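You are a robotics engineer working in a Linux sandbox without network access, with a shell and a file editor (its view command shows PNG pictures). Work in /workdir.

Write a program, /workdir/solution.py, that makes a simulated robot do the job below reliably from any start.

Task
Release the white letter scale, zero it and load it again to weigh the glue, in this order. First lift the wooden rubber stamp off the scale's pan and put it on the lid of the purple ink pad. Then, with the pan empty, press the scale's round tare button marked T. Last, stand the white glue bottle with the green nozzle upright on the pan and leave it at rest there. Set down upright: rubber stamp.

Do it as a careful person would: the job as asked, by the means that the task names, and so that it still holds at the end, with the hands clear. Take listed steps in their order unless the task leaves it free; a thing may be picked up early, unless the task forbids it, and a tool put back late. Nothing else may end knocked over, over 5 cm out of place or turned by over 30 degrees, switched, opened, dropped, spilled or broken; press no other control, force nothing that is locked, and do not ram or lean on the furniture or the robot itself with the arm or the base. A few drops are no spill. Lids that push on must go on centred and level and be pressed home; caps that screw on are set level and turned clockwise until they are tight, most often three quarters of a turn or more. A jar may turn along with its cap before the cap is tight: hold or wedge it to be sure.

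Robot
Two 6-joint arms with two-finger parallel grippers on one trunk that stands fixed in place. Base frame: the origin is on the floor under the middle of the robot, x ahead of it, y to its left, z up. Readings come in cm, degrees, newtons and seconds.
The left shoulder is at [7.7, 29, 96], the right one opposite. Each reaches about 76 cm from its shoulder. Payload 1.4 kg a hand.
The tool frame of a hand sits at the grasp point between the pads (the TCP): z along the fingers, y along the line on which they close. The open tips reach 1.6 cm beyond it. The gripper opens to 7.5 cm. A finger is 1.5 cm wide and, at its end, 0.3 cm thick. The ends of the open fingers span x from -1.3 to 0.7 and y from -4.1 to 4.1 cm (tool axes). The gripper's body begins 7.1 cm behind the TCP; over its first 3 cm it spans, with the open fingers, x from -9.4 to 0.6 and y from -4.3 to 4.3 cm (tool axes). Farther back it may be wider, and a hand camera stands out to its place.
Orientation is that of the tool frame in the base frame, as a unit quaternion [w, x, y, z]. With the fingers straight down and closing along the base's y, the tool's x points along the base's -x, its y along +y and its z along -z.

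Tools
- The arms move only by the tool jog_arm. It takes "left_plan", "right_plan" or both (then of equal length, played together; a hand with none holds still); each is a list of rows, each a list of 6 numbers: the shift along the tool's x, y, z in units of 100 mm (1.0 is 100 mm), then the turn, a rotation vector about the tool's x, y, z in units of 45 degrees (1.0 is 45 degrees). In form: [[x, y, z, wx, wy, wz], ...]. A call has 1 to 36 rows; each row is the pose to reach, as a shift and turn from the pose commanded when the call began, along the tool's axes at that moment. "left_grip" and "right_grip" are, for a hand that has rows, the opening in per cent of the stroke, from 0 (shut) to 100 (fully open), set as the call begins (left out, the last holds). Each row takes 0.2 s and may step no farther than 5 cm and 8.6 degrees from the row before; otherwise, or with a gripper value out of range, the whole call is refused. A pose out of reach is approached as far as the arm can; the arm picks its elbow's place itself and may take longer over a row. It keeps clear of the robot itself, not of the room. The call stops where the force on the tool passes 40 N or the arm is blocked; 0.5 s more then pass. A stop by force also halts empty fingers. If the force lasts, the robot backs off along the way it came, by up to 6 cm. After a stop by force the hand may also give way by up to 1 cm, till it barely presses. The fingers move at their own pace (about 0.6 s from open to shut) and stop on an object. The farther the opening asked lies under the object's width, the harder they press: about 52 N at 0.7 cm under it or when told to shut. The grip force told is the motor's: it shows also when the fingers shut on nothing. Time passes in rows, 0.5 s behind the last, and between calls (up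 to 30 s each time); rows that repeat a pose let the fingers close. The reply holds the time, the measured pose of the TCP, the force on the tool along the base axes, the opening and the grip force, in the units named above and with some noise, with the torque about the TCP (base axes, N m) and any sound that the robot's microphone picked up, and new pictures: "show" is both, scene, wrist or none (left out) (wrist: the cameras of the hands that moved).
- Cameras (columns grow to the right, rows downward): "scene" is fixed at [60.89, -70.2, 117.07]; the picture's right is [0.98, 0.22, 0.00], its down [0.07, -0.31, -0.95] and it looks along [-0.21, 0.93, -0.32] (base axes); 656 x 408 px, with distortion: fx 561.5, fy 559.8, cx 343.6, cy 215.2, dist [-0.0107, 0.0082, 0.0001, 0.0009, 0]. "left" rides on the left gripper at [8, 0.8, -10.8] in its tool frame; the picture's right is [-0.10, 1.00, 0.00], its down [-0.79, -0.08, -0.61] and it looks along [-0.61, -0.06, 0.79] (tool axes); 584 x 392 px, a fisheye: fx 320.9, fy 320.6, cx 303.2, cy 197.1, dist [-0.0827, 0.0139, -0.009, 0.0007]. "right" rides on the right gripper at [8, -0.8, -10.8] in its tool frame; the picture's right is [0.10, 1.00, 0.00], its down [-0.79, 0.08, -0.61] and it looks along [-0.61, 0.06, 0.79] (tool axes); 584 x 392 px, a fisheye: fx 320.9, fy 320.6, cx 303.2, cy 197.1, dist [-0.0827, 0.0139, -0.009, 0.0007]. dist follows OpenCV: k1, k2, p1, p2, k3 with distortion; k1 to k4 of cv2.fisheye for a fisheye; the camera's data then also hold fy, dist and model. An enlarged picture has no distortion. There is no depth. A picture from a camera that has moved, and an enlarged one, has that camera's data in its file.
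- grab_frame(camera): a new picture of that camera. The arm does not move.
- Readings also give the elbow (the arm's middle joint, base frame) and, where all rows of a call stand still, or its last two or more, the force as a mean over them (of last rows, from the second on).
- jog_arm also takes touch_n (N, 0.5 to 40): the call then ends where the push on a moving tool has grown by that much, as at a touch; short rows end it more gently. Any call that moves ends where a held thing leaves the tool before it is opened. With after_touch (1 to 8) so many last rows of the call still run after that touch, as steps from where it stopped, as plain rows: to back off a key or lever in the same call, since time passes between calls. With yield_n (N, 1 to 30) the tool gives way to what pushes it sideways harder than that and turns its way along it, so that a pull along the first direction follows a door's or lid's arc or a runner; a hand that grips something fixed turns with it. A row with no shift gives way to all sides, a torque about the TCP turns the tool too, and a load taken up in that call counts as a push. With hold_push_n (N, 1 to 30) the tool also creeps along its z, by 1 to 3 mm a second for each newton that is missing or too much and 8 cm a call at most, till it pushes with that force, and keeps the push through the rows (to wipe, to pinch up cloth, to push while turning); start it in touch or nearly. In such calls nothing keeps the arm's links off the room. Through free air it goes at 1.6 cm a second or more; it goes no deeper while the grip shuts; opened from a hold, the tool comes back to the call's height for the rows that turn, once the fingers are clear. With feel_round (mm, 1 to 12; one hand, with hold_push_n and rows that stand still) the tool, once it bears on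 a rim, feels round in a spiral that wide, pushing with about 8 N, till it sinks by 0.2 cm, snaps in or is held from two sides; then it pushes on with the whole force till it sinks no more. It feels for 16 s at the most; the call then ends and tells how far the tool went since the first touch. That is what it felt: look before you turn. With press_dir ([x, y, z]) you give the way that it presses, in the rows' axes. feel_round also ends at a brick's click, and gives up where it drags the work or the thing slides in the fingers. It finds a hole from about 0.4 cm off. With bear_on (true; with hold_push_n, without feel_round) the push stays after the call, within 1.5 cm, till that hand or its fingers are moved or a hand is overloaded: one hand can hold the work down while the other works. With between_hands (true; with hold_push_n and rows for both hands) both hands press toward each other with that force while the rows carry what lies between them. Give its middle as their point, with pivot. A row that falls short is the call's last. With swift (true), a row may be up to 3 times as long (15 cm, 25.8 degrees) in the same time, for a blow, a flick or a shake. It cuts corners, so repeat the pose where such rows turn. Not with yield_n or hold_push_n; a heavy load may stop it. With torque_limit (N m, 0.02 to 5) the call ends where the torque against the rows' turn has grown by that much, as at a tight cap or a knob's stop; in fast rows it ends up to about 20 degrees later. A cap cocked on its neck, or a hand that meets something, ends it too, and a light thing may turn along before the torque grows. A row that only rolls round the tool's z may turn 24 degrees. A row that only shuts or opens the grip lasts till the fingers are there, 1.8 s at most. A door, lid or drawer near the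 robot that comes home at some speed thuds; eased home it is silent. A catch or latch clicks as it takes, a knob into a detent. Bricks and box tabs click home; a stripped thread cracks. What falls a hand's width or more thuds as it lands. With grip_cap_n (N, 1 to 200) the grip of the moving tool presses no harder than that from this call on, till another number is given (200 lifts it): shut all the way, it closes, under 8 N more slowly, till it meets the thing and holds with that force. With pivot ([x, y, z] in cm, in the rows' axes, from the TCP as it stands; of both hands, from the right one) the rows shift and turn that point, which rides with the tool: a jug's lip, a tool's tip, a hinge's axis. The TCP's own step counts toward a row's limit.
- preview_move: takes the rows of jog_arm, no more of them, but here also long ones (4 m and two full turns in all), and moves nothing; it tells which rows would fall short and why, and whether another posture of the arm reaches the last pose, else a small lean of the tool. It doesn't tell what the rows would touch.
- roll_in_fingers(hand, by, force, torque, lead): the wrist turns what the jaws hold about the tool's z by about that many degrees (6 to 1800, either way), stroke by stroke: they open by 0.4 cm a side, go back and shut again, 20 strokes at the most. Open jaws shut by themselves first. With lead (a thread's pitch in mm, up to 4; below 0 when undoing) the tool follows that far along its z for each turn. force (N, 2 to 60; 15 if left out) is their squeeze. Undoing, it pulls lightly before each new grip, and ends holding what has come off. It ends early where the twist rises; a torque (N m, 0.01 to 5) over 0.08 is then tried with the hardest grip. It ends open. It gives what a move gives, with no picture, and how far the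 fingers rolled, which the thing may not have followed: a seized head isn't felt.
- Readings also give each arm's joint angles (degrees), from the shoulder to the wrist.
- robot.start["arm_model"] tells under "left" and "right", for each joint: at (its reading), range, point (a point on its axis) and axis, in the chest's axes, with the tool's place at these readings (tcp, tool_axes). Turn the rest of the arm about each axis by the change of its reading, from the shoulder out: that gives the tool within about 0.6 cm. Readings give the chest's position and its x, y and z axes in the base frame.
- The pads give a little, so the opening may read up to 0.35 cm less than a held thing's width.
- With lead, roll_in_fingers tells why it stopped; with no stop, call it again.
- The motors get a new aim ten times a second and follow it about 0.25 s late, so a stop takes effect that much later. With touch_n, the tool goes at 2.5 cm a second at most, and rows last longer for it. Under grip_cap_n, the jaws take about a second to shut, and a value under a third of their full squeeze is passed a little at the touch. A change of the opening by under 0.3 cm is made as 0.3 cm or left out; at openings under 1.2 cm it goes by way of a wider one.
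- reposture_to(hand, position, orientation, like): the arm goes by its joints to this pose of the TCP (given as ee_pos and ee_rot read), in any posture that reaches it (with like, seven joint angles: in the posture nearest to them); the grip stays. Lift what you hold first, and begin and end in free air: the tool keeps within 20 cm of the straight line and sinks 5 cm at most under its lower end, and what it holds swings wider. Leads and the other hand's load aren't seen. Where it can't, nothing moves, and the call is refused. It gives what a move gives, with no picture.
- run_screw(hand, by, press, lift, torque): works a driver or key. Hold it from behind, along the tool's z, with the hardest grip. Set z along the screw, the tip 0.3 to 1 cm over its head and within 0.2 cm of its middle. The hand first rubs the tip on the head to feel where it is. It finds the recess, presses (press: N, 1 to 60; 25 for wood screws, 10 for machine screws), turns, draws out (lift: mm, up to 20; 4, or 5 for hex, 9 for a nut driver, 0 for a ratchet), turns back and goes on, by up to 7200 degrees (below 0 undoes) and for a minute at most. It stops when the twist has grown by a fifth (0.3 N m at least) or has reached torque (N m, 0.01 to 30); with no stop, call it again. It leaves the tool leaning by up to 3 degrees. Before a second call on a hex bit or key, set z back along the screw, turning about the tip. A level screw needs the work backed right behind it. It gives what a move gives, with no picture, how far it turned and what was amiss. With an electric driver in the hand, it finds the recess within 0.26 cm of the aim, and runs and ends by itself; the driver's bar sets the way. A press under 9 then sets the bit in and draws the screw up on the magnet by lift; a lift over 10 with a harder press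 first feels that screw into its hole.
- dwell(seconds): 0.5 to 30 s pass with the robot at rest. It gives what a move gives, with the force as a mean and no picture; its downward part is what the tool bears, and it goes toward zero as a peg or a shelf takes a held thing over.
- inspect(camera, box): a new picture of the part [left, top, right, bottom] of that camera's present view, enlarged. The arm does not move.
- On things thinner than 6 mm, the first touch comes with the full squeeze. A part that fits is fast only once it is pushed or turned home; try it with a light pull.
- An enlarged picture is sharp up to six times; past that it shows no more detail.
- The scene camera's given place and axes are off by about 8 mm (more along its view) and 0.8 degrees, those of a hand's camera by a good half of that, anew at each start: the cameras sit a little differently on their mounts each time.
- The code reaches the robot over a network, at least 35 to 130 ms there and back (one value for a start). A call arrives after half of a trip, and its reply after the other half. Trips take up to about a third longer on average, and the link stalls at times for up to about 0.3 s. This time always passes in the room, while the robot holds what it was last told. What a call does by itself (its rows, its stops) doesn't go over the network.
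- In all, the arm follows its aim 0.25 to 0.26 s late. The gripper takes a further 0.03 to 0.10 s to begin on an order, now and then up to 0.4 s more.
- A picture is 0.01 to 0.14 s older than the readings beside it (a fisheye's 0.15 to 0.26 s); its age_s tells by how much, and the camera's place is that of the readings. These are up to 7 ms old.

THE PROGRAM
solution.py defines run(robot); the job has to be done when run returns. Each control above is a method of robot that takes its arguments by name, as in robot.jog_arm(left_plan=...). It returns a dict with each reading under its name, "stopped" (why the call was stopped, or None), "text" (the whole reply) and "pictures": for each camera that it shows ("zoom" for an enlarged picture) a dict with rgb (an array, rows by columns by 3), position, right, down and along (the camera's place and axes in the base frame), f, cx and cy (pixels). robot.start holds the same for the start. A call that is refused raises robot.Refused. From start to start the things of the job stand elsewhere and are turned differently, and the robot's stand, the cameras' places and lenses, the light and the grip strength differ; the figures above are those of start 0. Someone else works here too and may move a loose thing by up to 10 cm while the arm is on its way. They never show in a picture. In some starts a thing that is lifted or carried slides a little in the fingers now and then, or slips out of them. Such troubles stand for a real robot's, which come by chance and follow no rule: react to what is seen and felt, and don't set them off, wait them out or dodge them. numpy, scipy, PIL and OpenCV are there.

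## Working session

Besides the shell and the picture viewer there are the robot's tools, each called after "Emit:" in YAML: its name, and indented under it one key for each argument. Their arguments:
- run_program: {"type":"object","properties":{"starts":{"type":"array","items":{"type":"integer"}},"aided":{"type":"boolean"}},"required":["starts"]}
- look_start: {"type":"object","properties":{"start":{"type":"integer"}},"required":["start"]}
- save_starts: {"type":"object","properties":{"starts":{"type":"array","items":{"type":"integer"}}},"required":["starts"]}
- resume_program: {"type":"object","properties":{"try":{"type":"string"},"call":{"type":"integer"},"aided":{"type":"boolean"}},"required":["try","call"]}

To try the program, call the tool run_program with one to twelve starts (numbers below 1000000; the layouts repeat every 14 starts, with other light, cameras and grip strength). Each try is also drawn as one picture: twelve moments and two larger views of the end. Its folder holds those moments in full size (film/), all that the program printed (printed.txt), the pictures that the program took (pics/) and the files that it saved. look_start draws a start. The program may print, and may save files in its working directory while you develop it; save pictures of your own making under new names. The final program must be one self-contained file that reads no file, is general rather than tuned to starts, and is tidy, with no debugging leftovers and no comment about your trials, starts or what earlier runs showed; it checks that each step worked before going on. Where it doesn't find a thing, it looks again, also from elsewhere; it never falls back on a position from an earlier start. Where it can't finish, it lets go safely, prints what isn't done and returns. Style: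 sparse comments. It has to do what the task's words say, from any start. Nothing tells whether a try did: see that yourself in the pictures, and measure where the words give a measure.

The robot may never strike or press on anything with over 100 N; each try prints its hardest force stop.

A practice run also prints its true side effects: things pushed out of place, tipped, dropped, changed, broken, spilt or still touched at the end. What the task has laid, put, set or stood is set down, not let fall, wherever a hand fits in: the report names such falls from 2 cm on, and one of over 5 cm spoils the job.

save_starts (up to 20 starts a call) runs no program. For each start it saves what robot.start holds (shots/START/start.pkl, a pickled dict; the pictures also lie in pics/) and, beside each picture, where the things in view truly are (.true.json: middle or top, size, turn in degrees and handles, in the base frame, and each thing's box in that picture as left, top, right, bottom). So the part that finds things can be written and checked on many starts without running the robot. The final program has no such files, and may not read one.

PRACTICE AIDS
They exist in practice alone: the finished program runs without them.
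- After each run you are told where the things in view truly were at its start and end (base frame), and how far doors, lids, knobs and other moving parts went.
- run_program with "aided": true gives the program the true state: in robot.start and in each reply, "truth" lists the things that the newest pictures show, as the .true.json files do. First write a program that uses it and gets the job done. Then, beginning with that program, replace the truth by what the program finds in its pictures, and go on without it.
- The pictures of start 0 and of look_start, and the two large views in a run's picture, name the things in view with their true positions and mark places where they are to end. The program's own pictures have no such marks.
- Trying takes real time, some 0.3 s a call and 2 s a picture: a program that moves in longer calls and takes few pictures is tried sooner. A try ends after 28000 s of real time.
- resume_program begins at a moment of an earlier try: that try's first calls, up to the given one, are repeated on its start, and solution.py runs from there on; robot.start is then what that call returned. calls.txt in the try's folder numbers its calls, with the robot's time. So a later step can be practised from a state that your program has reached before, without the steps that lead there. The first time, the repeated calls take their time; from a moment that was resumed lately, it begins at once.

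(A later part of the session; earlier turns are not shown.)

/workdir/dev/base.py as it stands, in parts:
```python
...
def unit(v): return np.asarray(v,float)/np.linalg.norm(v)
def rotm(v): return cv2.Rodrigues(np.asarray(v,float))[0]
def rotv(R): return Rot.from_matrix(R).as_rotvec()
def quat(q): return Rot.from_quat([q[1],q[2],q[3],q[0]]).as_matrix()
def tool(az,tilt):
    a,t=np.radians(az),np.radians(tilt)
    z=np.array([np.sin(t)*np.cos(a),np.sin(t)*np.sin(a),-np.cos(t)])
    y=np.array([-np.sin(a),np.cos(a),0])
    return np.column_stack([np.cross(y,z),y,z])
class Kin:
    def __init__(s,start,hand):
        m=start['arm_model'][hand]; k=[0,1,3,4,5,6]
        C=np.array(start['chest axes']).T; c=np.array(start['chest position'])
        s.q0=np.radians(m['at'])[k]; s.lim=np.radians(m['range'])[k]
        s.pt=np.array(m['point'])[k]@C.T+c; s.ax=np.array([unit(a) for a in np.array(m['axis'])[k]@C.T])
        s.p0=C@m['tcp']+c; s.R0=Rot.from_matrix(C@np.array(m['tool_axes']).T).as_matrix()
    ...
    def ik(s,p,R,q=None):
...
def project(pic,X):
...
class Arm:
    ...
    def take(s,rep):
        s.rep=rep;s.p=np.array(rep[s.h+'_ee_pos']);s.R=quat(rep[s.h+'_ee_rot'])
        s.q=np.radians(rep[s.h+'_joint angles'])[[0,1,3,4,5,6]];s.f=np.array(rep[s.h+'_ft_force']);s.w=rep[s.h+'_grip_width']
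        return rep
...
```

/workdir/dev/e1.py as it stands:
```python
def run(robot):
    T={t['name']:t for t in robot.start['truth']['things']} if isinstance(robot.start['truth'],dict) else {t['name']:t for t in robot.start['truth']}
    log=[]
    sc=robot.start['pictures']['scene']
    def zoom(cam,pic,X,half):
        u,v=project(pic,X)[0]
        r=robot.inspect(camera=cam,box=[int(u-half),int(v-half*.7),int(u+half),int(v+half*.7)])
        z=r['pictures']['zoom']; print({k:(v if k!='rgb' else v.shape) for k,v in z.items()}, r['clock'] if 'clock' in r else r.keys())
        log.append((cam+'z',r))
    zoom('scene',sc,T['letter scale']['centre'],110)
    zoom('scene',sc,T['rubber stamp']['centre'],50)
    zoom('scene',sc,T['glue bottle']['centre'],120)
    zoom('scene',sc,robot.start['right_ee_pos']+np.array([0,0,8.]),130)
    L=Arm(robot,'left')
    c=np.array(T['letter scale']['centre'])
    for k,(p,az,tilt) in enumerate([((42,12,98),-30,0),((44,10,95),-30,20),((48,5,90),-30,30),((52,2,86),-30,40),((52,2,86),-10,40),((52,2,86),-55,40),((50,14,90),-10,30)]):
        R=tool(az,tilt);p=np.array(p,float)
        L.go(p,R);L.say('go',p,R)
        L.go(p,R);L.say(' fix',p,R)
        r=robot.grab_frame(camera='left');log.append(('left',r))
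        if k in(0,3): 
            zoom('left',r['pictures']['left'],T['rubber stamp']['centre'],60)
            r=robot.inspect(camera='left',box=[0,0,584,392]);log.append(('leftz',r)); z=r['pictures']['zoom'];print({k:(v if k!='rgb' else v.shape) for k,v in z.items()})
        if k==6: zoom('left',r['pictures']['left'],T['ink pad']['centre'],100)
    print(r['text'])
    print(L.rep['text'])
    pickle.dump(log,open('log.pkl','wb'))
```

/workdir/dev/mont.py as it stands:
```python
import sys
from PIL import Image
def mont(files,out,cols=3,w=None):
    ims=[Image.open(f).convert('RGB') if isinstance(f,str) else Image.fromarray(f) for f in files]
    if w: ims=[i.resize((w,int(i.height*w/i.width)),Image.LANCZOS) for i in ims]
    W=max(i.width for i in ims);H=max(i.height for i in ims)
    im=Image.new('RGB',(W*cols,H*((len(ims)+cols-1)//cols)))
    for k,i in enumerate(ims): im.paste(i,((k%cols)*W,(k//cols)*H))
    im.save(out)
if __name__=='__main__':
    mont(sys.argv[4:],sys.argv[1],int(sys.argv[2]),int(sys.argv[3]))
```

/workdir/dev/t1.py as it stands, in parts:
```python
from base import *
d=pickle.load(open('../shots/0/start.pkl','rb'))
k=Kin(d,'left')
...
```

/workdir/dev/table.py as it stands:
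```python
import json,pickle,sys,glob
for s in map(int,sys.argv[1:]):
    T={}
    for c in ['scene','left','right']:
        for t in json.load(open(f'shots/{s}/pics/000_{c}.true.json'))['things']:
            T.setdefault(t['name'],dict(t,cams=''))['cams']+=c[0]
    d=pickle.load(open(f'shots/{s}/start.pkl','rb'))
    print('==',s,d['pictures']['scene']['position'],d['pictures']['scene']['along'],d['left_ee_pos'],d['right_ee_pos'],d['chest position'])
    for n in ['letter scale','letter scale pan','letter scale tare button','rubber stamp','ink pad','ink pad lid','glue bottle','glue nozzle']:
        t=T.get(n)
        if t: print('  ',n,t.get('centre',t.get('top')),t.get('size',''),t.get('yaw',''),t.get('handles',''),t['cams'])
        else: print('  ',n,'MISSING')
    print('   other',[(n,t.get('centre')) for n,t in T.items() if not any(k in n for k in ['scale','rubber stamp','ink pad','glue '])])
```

View /workdir/dev/a.png

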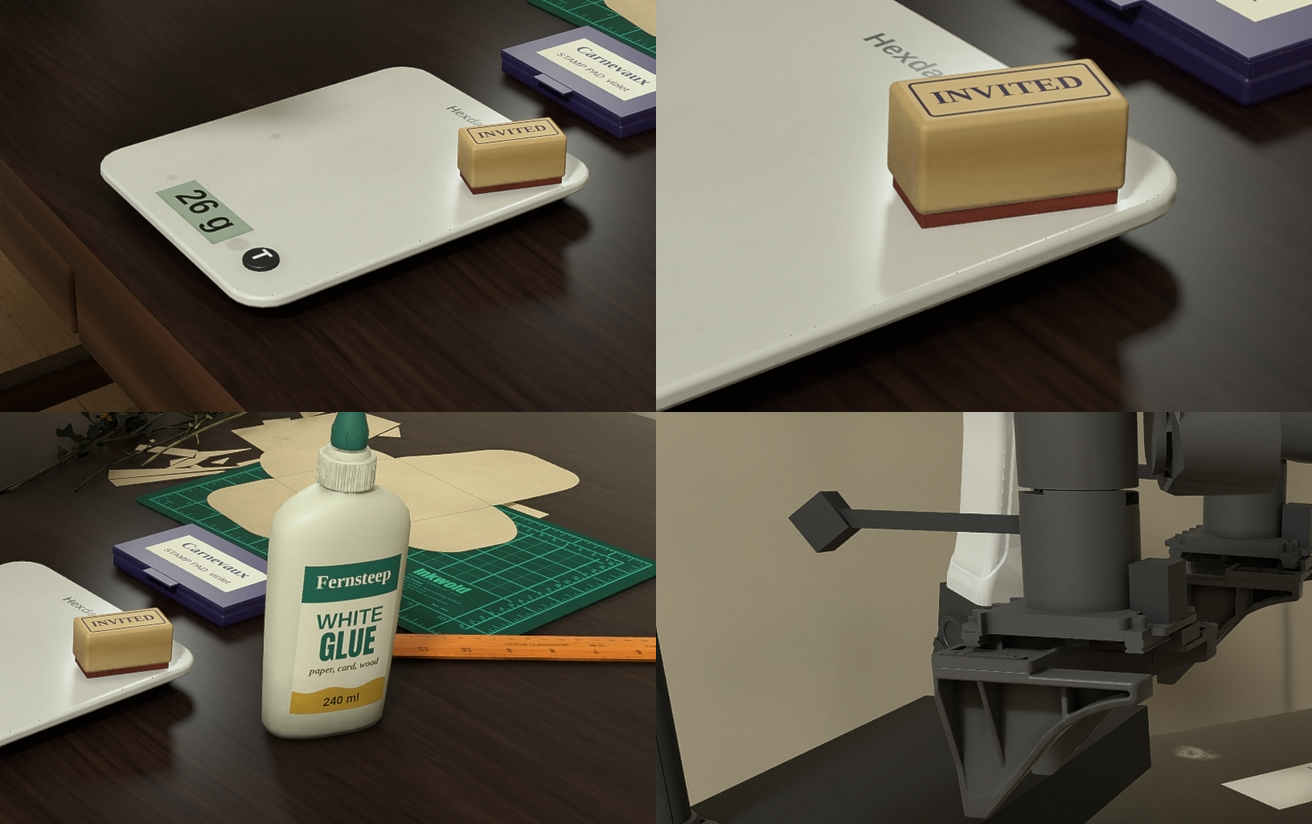

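View /workdir/dev/b.png

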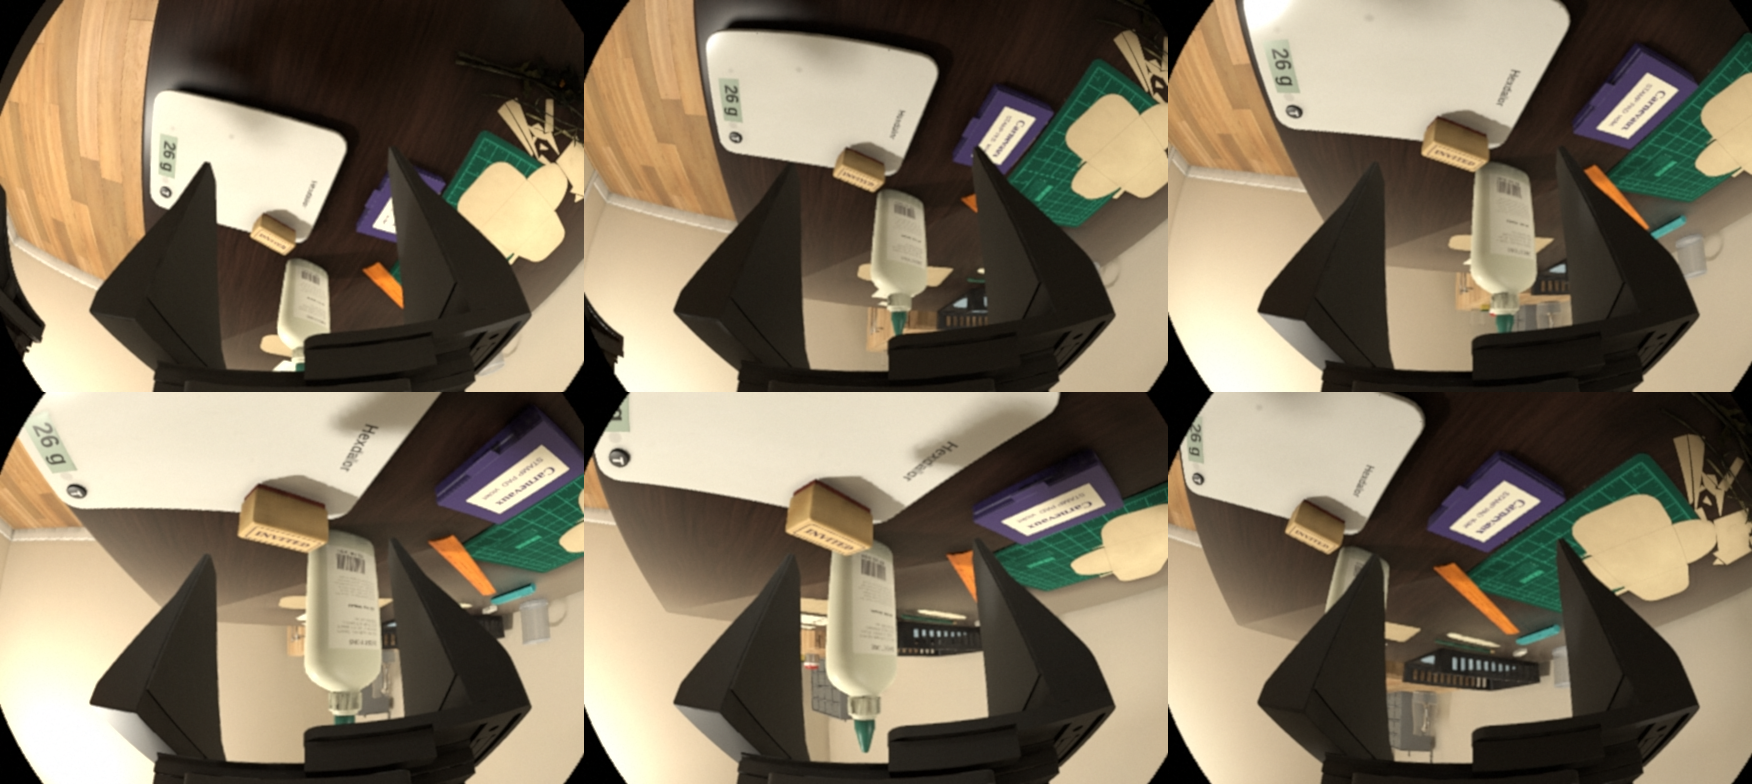

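View /workdir/dev/c.png

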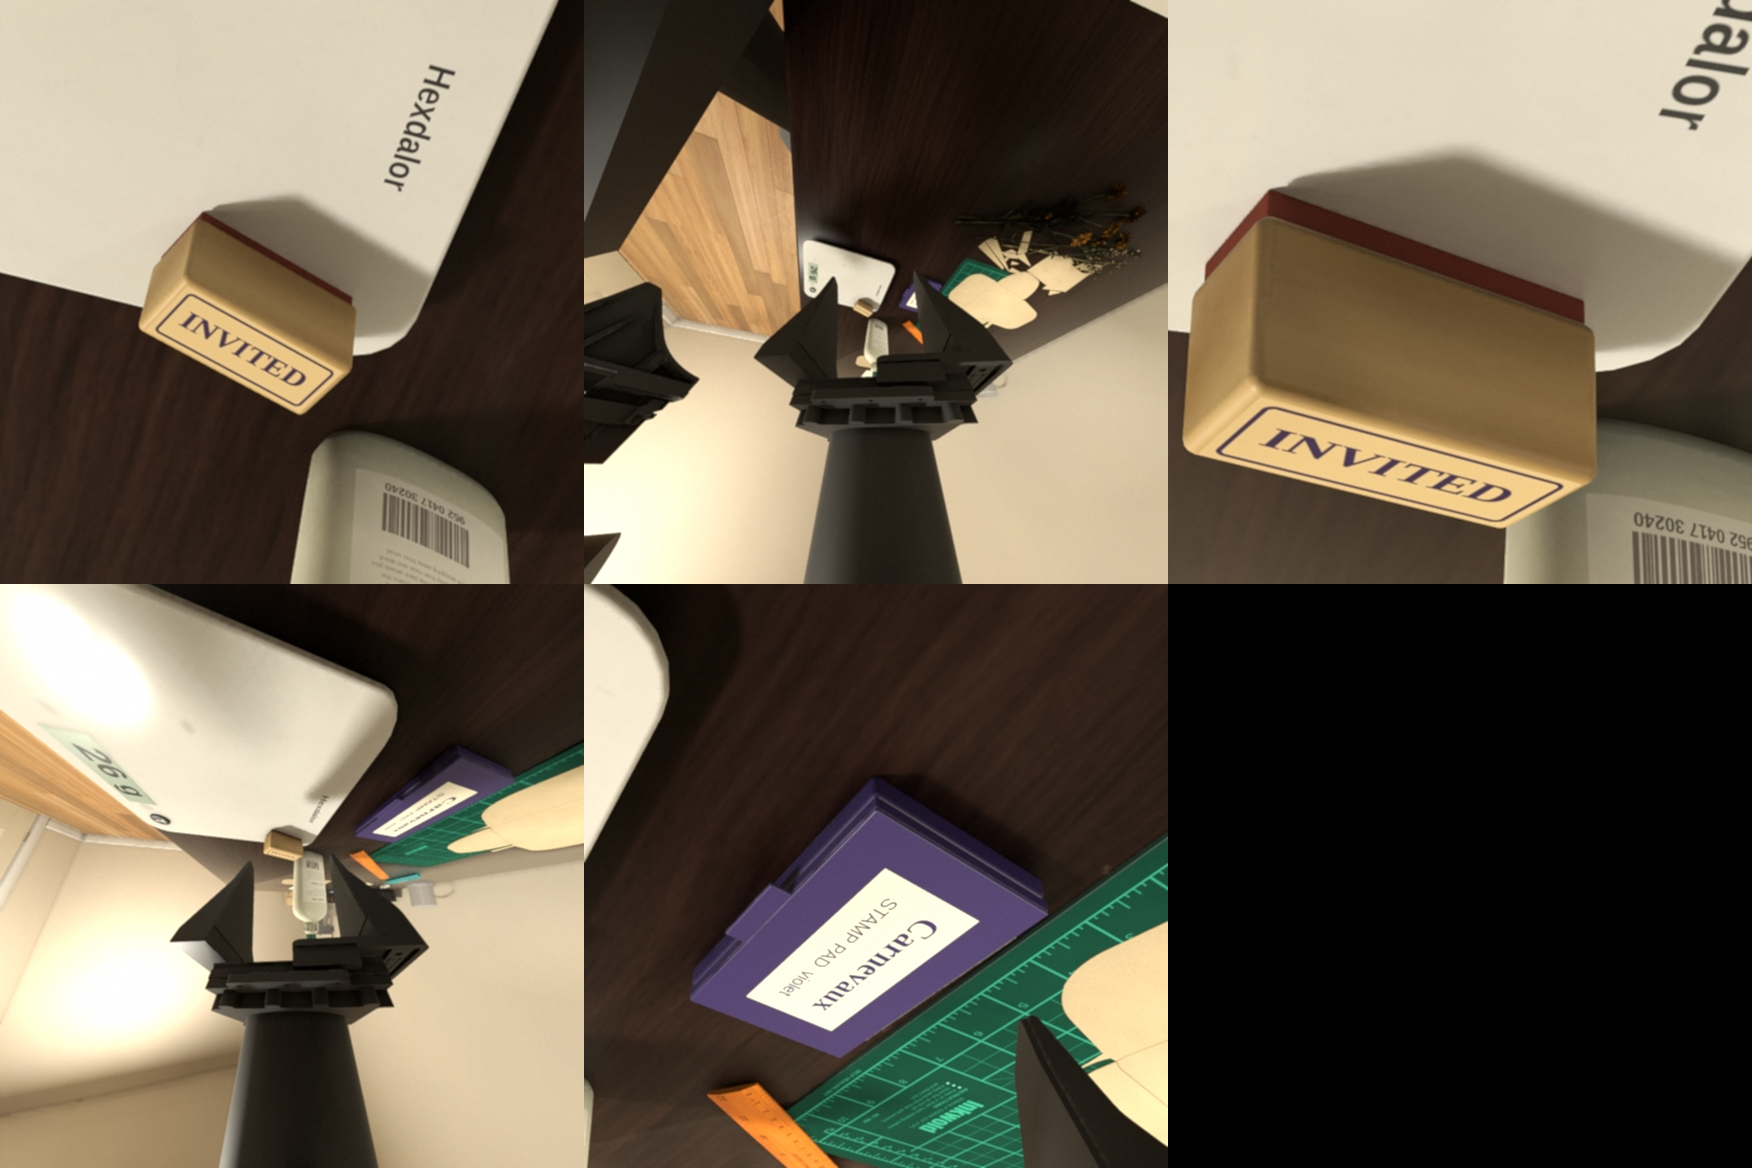

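```bash
cd /workdir
cat > dev/vis.py <<'E'
from base import *
UP=np.array([0,0,1.])
def rz(a): return np.array([[np.cos(a),-np.sin(a),0],[np.sin(a),np.cos(a),0],[0,0,1]])
def rrect(a,b,r,z,n=6,at=(0,0)):
    out=[]
    for k,(sx,sy) in enumerate([(1,1),(-1,1),(-1,-1),(1,-1)]):
        t=(k+np.linspace(0,1,n))*np.pi/2
        out.append(np.c_[at[0]+sx*(a/2-r)+r*np.cos(t),at[1]+sy*(b/2-r)+r*np.sin(t),np.full(n,z)])
    return np.vstack(out)
class View:
    def __init__(s,pic):
        s.pic=pic;s.rgb=np.asarray(pic['rgb']);s.c=np.array(pic['position'],float)
        s.R=Rot.from_matrix(np.column_stack([pic['right'],pic['down'],pic['along']])).as_matrix()
    def pix(s,X,c=None,R=None):
        c=s.c if c is None else c;R=s.R if R is None else R
        return project(dict(s.pic,position=c,right=R[:,0],down=R[:,1],along=R[:,2]),X)
    def ray(s,uv):
        p=s.pic;uv=np.atleast_2d(uv).astype(float)
        u=(uv[:,0]-p['cx'])/p['f'];v=(uv[:,1]-p['cy'])/p.get('fy',p['f'])
        if p.get('model')=='fisheye':
            d=p['dist'];r=np.hypot(u,v)+1e-12;th=r.copy()
            for _ in range(12):
                t2=th*th;th=r/(1+t2*(d[0]+t2*(d[1]+t2*(d[2]+t2*d[3]))))
            D=np.c_[u/r*np.sin(th),v/r*np.sin(th),np.cos(th)]
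        else: D=np.c_[u,v,np.ones(len(u))]
        D/=np.linalg.norm(D,axis=1)[:,None]
        return D@s.R.T
    def onz(s,uv,z):
        D=s.ray(uv);return s.c+D*((z-s.c[2])/D[:,2])[:,None]
    def outline(s,P,n=120):
        D=P-s.c;U=D/np.linalg.norm(D,axis=1)[:,None];a=unit(U.mean(0))
        if (U@a).min()<.2: a=-UP
        e1=unit(np.cross(a,[.3,.9,.1]));e2=np.cross(a,e1)
        g=np.c_[D@e1,D@e2]/(D@a)[:,None]
        h=cv2.convexHull((g*1000).astype(np.float32),returnPoints=False).ravel()
        A=P[h];B=np.roll(A,-1,0);L=np.linalg.norm(U[h]-np.roll(U[h],-1,0),axis=1);S=np.r_[0,np.cumsum(L)]
        t=(np.arange(n)+.5)/n*S[-1];i=np.searchsorted(S,t)-1;f=((t-S[i])/L[i])[:,None]
        X=A[i]*(1-f)+B[i]*f
        uv=s.pix(X);d=s.pix(X+.01*(B[i]-A[i]))-uv
        N=np.c_[d[:,1],-d[:,0]]/np.linalg.norm(d,axis=1)[:,None]
        return X,uv,N,(h[i],np.roll(h,-1)[i],f)
def edges(img,uv,N,L):
    t=np.arange(-L-3,L+3.01,.5);P=uv[:,None]+t[None,:,None]*N[:,None]
    pr=cv2.remap(img,P[...,0].astype(np.float32),P[...,1].astype(np.float32),cv2.INTER_LINEAR,borderMode=cv2.BORDER_CONSTANT,borderValue=np.nan)
    g=np.nan_to_num(pr[:,:-6]-pr[:,6:]);t=t[3:-3]
    k=np.clip(np.argmax(g*(1-.3*(t/(L+1))**2),1),1,len(t)-2);r=np.arange(len(k))
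    a,b,c=g[r,k-1],g[r,k],g[r,k+1]
    return t[k]+.5*np.clip((a-c)/(2*(a-2*b+c)-1e-9),-.5,.5),b
def draw(v,parts,img=None,col=(255,0,255)):
    img=v.rgb.copy() if img is None else img
    for P in parts:
        _,uv,_,_=v.outline(P,200)
        for p in uv:
            if abs(p).max()<3000: cv2.circle(img,(int(p[0]*16),int(p[1]*16)),10,col,-1,cv2.LINE_AA,4)
    return img
def place(P,x,y,z,yaw): return P@rz(yaw).T+[x,y,z]
PLATE=np.vstack([rrect(16.5,21.5,1.75,1.8),rrect(16.85,21.85,1.93,1.73),rrect(17,22,2,1.55),rrect(17,22,2,1.4),rrect(16.6,21.6,1.8,1.2)])
E
cat > dev/t2.py <<'E'
from vis import *
from mont import mont
log=pickle.load(open('../runs/002_start0/log.pkl','rb'))
P=place(PLATE,48.1,-1.4,76,np.radians(-45))
out=[]
for tag,r in log[:1]+log[4:]:
    pic=list(r['pictures'].values())[0];v=View(pic)
    if tag=='leftz' and pic['f']>200: continue
    if tag=='left': tcp=np.array(r['left_ee_pos'])
    if tag=='scenez': tcp=v.c.copy()
    g=v.rgb[...,2].astype(np.float32)
    c0,R0=v.c.copy(),v.R.copy();x=np.zeros(6);img=draw(v,[P],col=(255,255,0))
    def pose(x): W=rotm(np.radians(x[:3]));return tcp+x[3:]+W@(c0-tcp),W@R0
    for L in [30,20,10,5,3,3]:
        X,uv,N,_=v.outline(P,200);d,s=edges(g,uv,N,L);ok=s>25
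        T=uv+d[:,None]*N
        f=lambda x:np.r_[((v.pix(X[ok],*pose(x))-T[ok])*N[ok]).sum(1),x[:3]/20,x[3:]/5]
        x=least_squares(f,x,loss='cauchy',f_scale=L/6).x;v.c,v.R=pose(x)
    print(tag,tcp,x,ok.sum(),np.median(abs(f(x))).round(2),'tool',(x[:3]@quat(r['left_ee_rot']) if tag=='left' else ''))
    out.append(draw(v,[P],img))
    if tag=='scenez':
        gx,gy=np.meshgrid(np.arange(-9,9,1/30),np.arange(12,-12,-1/30));G=place(np.c_[gx.ravel(),gy.ravel(),0*gx.ravel()+1.8],48.1,-1.4,76,np.radians(-45))
        uv=v.pix(G).astype(np.float32).reshape(*gx.shape,2);top=cv2.remap(v.rgb,uv[...,0],uv[...,1],cv2.INTER_CUBIC)
mont(out[:6],'a.png',3,520)
E
cd dev; python3 t2.py
```

```text
scenez [ 60.89 -70.2  117.07] [-0.9   0.43 -0.38 -0.48 -0.95  0.11] 196 0.09 tool Traceback (most recent call last):
  File "/workdir/dev/t2.py", line 9, in <module>
    if tag=='left': tcp=np.array(r['left_ee_pos'])
                                 ~^^^^^^^^^^^^^^^
KeyError: 'left_ee_pos'
```

View /workdir/dev/a.png

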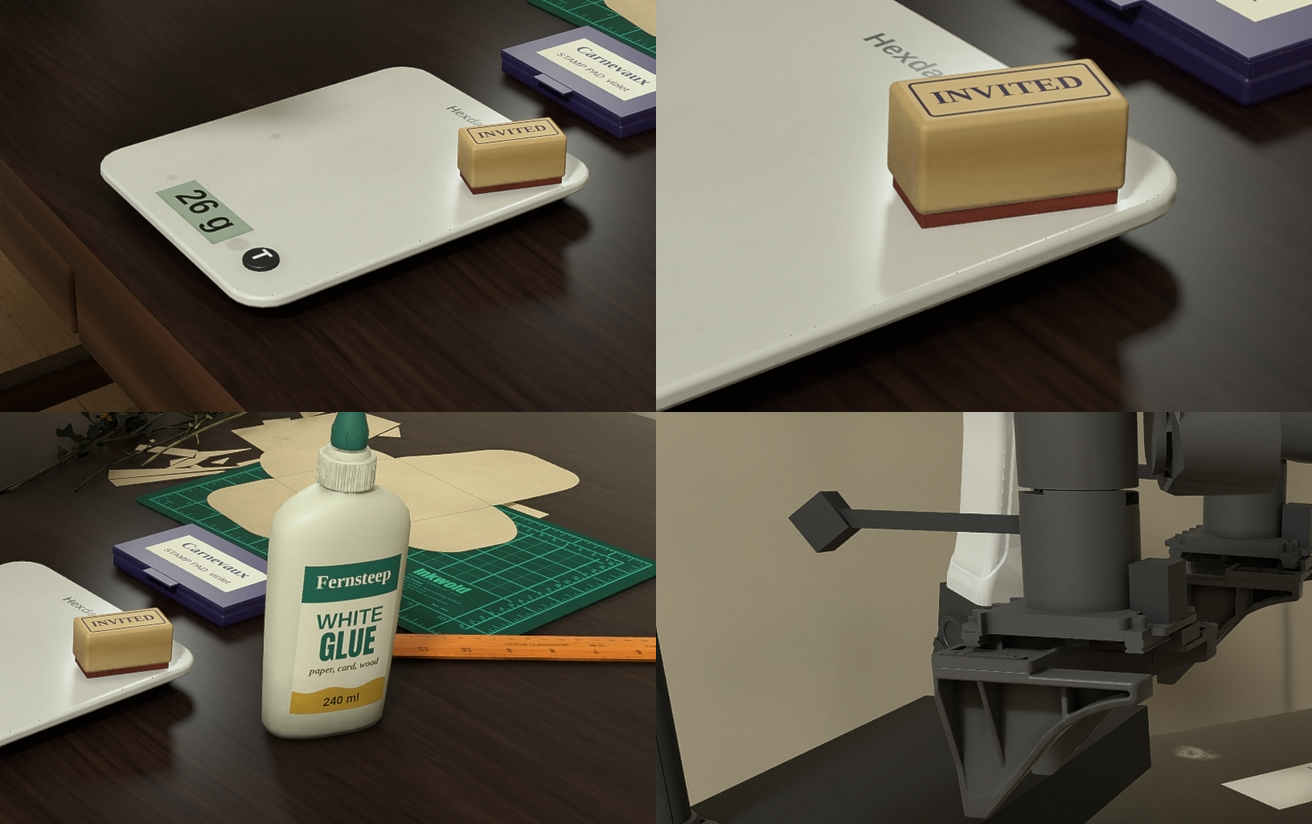

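```bash
cd /workdir/dev; python3 - <<'E'
s=open('t2.py').read()
s=s.replace("if tag=='left': tcp=np.array(r['left_ee_pos'])","""if tag=='left':
        M=Rot.from_matrix(np.array([[-.1,1,0],[-.79,-.08,-.61],[-.61,-.06,.79]]).T).as_matrix();Rt=v.R@M.T;tcp=v.c-Rt@[8,.8,-10.8]""").replace("quat(r['left_ee_rot'])","Rt")
open('t2.py','w').write(s)
E
python3 t2.py
```

```text
scenez [ 60.89 -70.2  117.07] [-0.9   0.43 -0.38 -0.48 -0.95  0.11] 196 0.09 tool 
left [40.75 11.83 97.81] [-4.84  1.28  3.47  1.38  1.05 -3.26] 178 0.2 tool [ 4.8  -1.05 -3.61]
leftz [40.75 11.83 97.81] [-1.47  2.95  4.19  1.1   0.11 -1.35] 187 0.09 tool 
left [44.03  9.99 94.78] [-2.22  3.29  3.46  0.85  0.4  -1.23] 188 0.15 tool [ 2.17  1.73 -4.48]
left [47.87  4.97 89.65] [-2.11  3.95  2.84  1.26  0.52 -1.14] 113 0.1 tool [ 1.89  2.35 -4.36]
left [51.98  1.87 85.84] [-2.16  4.07  2.    1.49  0.56 -1.12] 87 0.07 tool [ 1.68  2.45 -4.04]
leftz [51.98  1.87 85.84] [-1.85  4.29  2.98  1.41  0.6  -1.12] 141 0.31 tool 
left [51.89  1.84 85.78] [-2.03  3.41  2.1   1.7   1.01 -1.22] 82 0.06 tool [ 0.63  3.01 -3.27]
left [51.96  1.87 85.9 ] [-2.12  4.82  1.84  0.66 -0.03 -0.86] 114 0.13 tool [ 2.78  1.05 -4.72]
left [50.   14.09 90.14] [-3.62  2.68  2.24  1.16  0.69 -1.31] 107 0.08 tool [ 2.33  2.03 -3.96]
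```

View /workdir/dev/a.png

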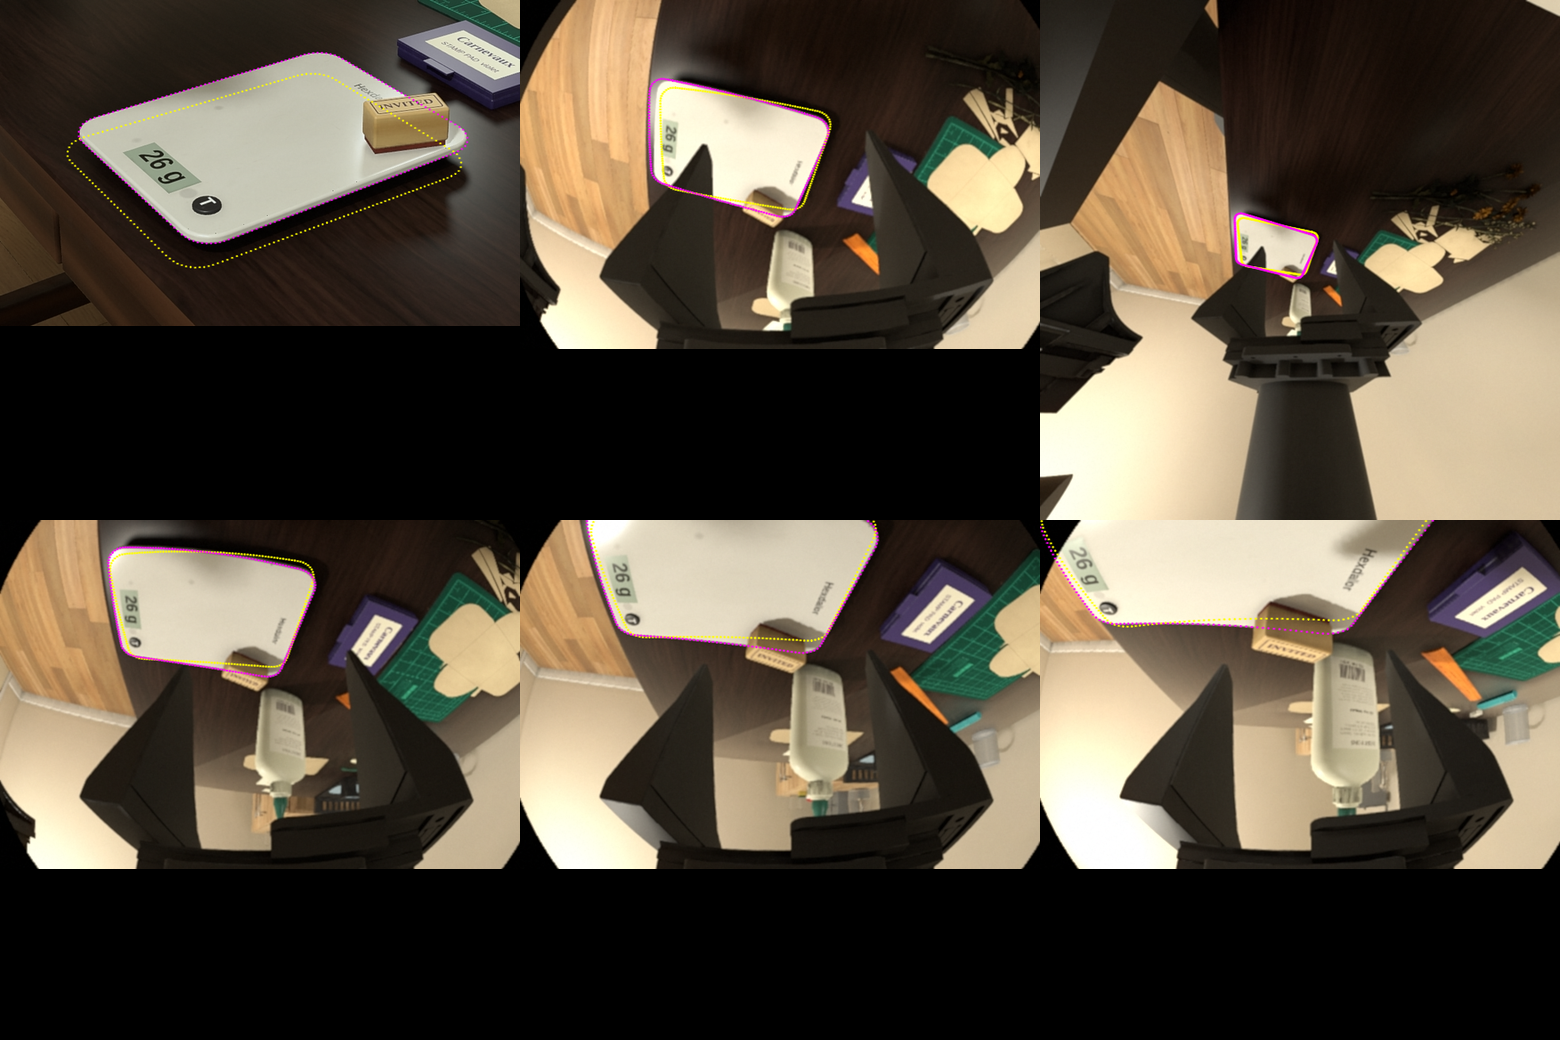

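```bash
cd /workdir/dev; cat > t3.py <<'E'
from vis import *
from mont import mont
log=pickle.load(open('../runs/002_start0/log.pkl','rb'))
P=place(PLATE,48.1,-1.4,76,np.radians(-45))
def reg(v,x=None):
    g=v.rgb[...,2].astype(np.float32);tcp=v.c.copy()
    c0,R0=v.c.copy(),v.R.copy();x=np.zeros(6)
    def pose(x): W=rotm(np.radians(x[:3]));return tcp+x[3:]+W@(c0-tcp),W@R0
    for L in [30,20,10,5,3,3]:
        X,uv,N,_=v.outline(P,200);d,s=edges(g,uv,N,L);ok=s>25
        T=uv+d[:,None]*N
        f=lambda x:np.r_[((v.pix(X[ok],*pose(x))-T[ok])*N[ok]).sum(1),x[:3]/20,x[3:]/5]
        x=least_squares(f,x,loss='cauchy',f_scale=L/6).x;v.c,v.R=pose(x)
V=[View(list(r['pictures'].values())[0]) for t,r in log]
print([t for t,r in log])
def same(a,b): b.c,b.R=a.c,a.R
reg(V[0]);[same(V[0],V[i]) for i in (1,2,3)]
reg(V[6]);same(V[6],V[5]);reg(V[-2]);same(V[-2],V[-1]);reg(V[9]);same(V[9],V[10])
def rect(v,o,e1,e2,a,b,k):
    gx,gy=np.meshgrid(np.arange(a[0],a[1],1/k),np.arange(b[1],b[0],-1/k));G=o+gx.reshape(-1,1)*e1+gy.reshape(-1,1)*e2
    uv=v.pix(G).astype(np.float32).reshape(*gx.shape,2);im=cv2.remap(v.rgb,uv[...,0],uv[...,1],cv2.INTER_CUBIC)
    for x in range(int(np.ceil(a[0])),int(a[1])+1):
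        cv2.line(im,(int((x-a[0])*k),0),(int((x-a[0])*k),2000),(255,0,0) if x==0 else (0,160,255),1);cv2.putText(im,str(x),(int((x-a[0])*k)+2,12),0,.4,(255,0,255))
    for y in range(int(np.ceil(b[0])),int(b[1])+1):
        cv2.line(im,(0,int((b[1]-y)*k)),(2000,int((b[1]-y)*k)),(255,0,0) if y==0 else (0,160,255),1);cv2.putText(im,str(y),(2,int((b[1]-y)*k)-2),0,.4,(255,0,255))
    return im
R=rz(np.radians(-45));o=[rect(V[0],np.array([48.1,-1.4,77.8]),R[:,0],R[:,1],(-5,9),(-12,0),40)]
R=rz(np.radians(25));o+=[rect(V[5],np.array([57,-1.3,80.6]),R[:,0],R[:,1],(-3.5,3.5),(-3,3),80)]
o+=[rect(V[1],np.array([57,-1.3,77.8])-1.2*R[:,1],R[:,0],UP,(-3.5,3.5),(-1,5),80)]
R=rz(np.radians(-47));o+=[rect(V[-1],np.array([61.6,14.1,77.5]),R[:,0],R[:,1],(-7,7),(-6,6),40)]
R=rz(np.radians(6));o+=[rect(V[2],np.array([68.1,-2.4,76]),R[:,0],UP,(-7,7),(8,20),40)]
st=pickle.load(open('../shots/0/start.pkl','rb'));Rt=quat(st['right_ee_rot'])
o+=[rect(V[3],np.array(st['right_ee_pos']),Rt[:,0],-Rt[:,2],(-11,13),(-3,17.5),23)]
mont(o,'a.png',3)
E
python3 t3.py
```

```text
['scenez', 'scenez', 'scenez', 'scenez', 'left', 'leftz', 'leftz', 'left', 'left', 'left', 'leftz', 'leftz', 'left', 'left', 'left', 'leftz']
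```

View /workdir/dev/a.png

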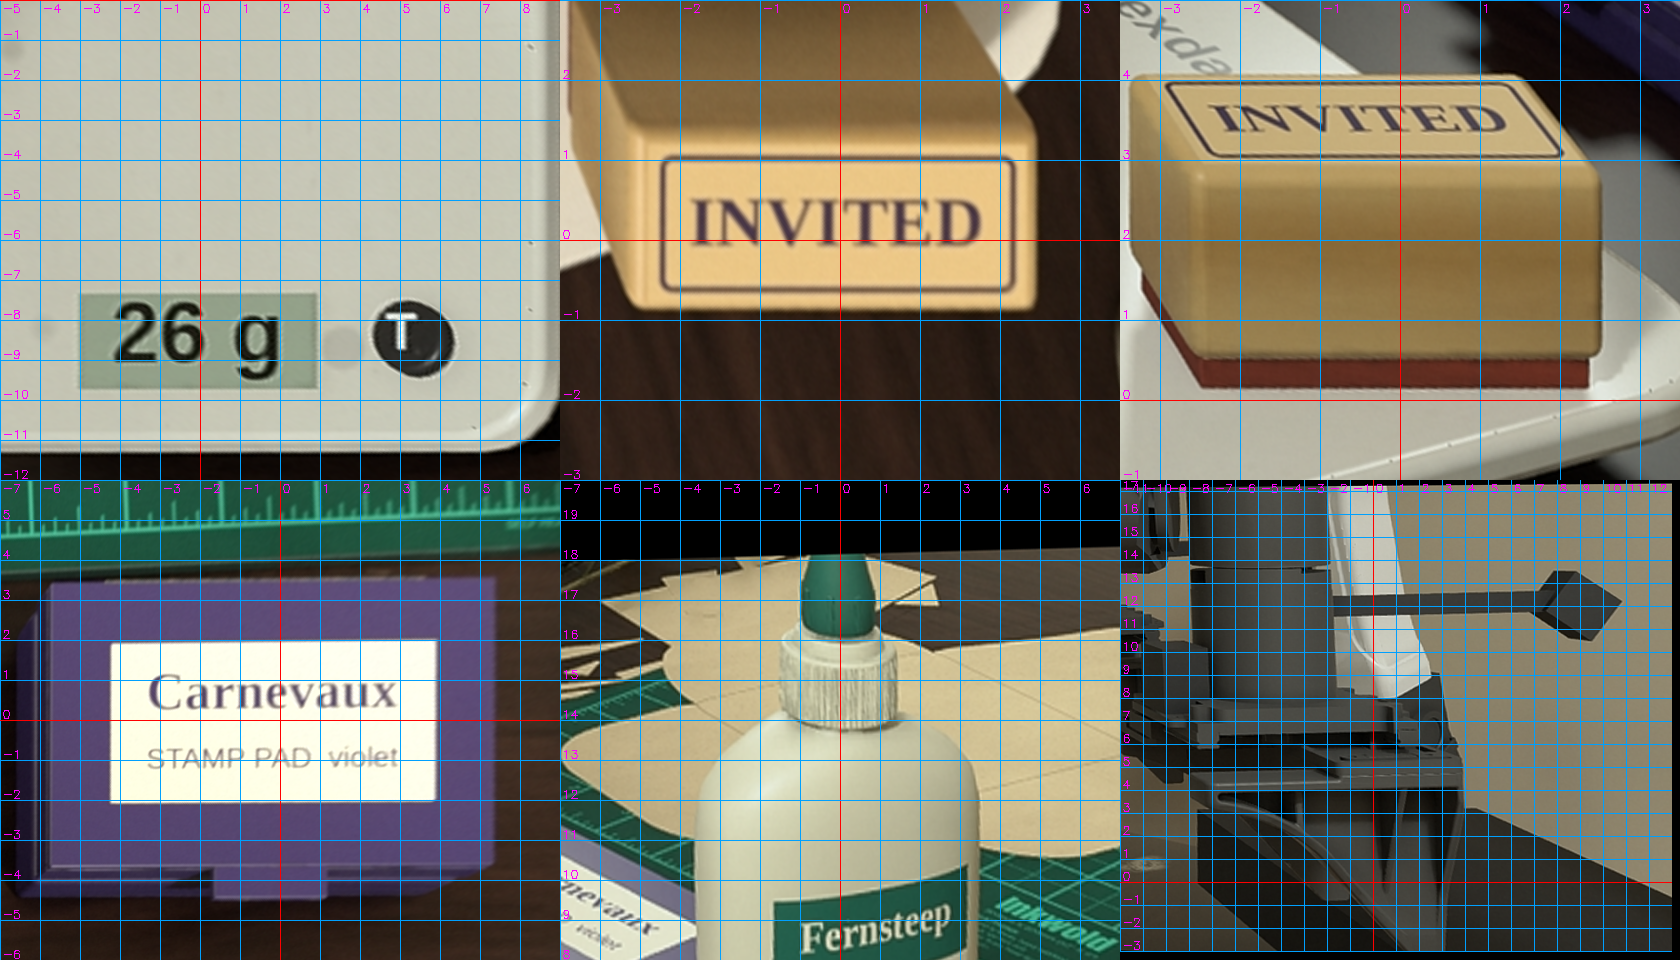

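```bash
cd /workdir; ls . dev runs
cat runs/002_start0/calls.txt | head -5; python3 -c "
import pickle
log=pickle.load(open('runs/002_start0/log.pkl','rb'));r=log[4][1];print(r.keys(),type(r['truth']),str(r['truth'])[:300])"
```

```text
.:
dev
pics
runs
shots
solution.py
start0

dev:
a.png
b.png
base.py
c.png
e1.py
m0.png
m1.png
m2.png
m3.png
mont.py
t1.py
t2.py
t3.py
table.py
vis.py

runs:
002_start0
1 0.1 s inspect
2 0.2 s inspect
3 0.3 s inspect
4 0.4 s inspect
5 2.0 s jog_arm
dict_keys(['stopped', 'text', 'taken', 'truth', 'pictures']) <class 'list'> [{'name': 'rubber stamp', 'centre': [57.0, -1.3, 79.2], 'size': [5.2, 2.4, 2.8], 'yaw': 25.0, 'tilt': 0, 'foot_top_z': [77.8, 80.6]}, {'name': 'ink pad', 'centre': [61.6, 14.1, 76.6], 'size': [11.0, 7.2, 1.2], 'yaw': -47.0, 'tilt': 0, 'foot_top_z': [76.0, 77.2]}, {'name': 'letter scale tare button',
```

```bash
cd /workdir/dev; cat > t4.py <<'E'
from base import *
import json
def truth(s):
    T={}
    for c in ['scene','left','right']:
        for t in json.load(open(f'../shots/{s}/pics/000_{c}.true.json'))['things']: T.setdefault(t['name'],t)
    return T
if __name__=='__main__':
  for s in range(14):
    d=pickle.load(open(f'../shots/{s}/start.pkl','rb'));T=truth(s)
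    st=T['rubber stamp'];p=np.array(st['centre'][:2]+[80.5]);pad=np.array(T['ink pad']['centre'][:2]+[80.5])
    for h in ['left','right']:
        k=Kin(d,h);rad=np.degrees(np.arctan2(*(p-k.pt[0])[1::-1]));out=[]
        for j in range(4):
            az=(st['yaw']+90*j-rad+180)%360-180
            if abs(az)>80: continue
            for t in range(10,75,5):
                q=k.ik(p,tool(az+rad,t))
                if q is not None and q[2]>np.radians(30) and abs(q[3])<np.radians(80) and abs(q[5])<np.radians(110): out.append(f"{'narrow' if j%2==0 else 'long'} off{az:.0f} t{t}");break
        rad=np.degrees(np.arctan2(*(pad-k.pt[0])[1::-1]))
        tp=[t for t in range(10,75,5) if (q:=k.ik(pad,tool(rad,t))) is not None and q[2]>np.radians(30)]
        print(s,h,out,'pad',tp[:1])
E
python3 t4.py
```

```text
0 left ['narrow off57 t45', 'long off-33 t35'] pad [25]
0 right ['narrow off-4 t25'] pad [60]
1 left ['narrow off70 t10', 'long off-20 t10'] pad [10]
1 right ['narrow off8 t40'] pad [70]
2 left ['narrow off-18 t30'] pad [20]
2 right ['long off13 t35'] pad [60]
3 left ['narrow off-11 t25'] pad [10]
3 right ['narrow off-75 t25', 'long off15 t15'] pad [40]
4 left ['narrow off-51 t65', 'long off39 t55'] pad [25]
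4 right ['long off-19 t30'] pad [50]
5 left ['narrow off41 t25', 'long off-49 t30'] pad [10]
5 right ['narrow off-24 t20', 'long off66 t30'] pad [45]
6 left ['narrow off-36 t45', 'long off54 t65'] pad [25]
6 right ['long off-3 t35'] pad [60]
7 left ['long off-27 t25', 'narrow off63 t40'] pad [10]
7 right ['narrow off4 t40'] pad [65]
8 left ['long off-32 t10', 'narrow off58 t10'] pad [10]
8 right ['narrow off-13 t20'] pad [60]
9 left ['narrow off-60 t70', 'long off30 t40'] pad [20]
9 right ['long off-27 t35', 'narrow off63 t65'] pad [55]
10 left ['long off-26 t45'] pad [25]
10 right ['narrow off8 t35'] pad []
11 left ['narrow off-23 t10', 'long off67 t10'] pad [10]
11 right ['long off-5 t20'] pad [65]
12 left ['long off-9 t40'] pad [25]
12 right ['long off-68 t70', 'narrow off22 t30'] pad [60]
13 left ['narrow off4 t30'] pad [25]
13 right ['narrow off-53 t70', 'long off37 t50'] pad []
```

```bash
cd /workdir; cat > dev/e2.py <<'E'
def run(robot):
    L=Arm(robot,'left');cp,cR=L.p.copy(),L.R.copy();out=[]
    def cmd(p,R,step=3.0,hold=0):
        nonlocal cp,cR
        d=cR.T@(p-cp); w=rotv(cR.T@R)
        n=int(max(1,np.ceil(np.linalg.norm(d)/step),np.ceil(np.degrees(np.linalg.norm(w))/7)))
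        rows=[list(np.r_[d/10,np.degrees(w)/45]*min(1,(i+1)/n)) for i in range(min(36,n+hold))]
        L.take(robot.jog_arm(left_plan=rows));cp,cR=p.copy(),R.copy()
    def say(t,p,R): out.append(f"{t} t={L.rep['clock']:.1f} e={L.p-p} {np.degrees(rotv(L.R@R.T)).round(1)} c={L.p-cp} F={L.f} {L.rep['stopped']}")
    for p,az,tilt in [((46,8,92),-30,30),((52,4,86),-30,40),((55,2,84),-30,40),((52,4,86),-30,40),((55,14,85),-15,40),((55,14,83),-15,40),((55,14,85),-15,40),((50,10,95),-30,70),((56,7,92),-30,70)]:
        p=np.array(p,float);R=tool(az,tilt)
        cmd(p,R);say('go  ',p,R)
        L.take(robot.dwell(seconds=1));say(' dw1',p,R)
        for k in range(3):
            cmd(cp+p-L.p,R@L.R.T@cR);say(' fix',p,R)
    open('out.txt','w').write('\n'.join(out))
E
cat dev/base.py dev/e2.py > solution.py
```

```text
(no output)
```

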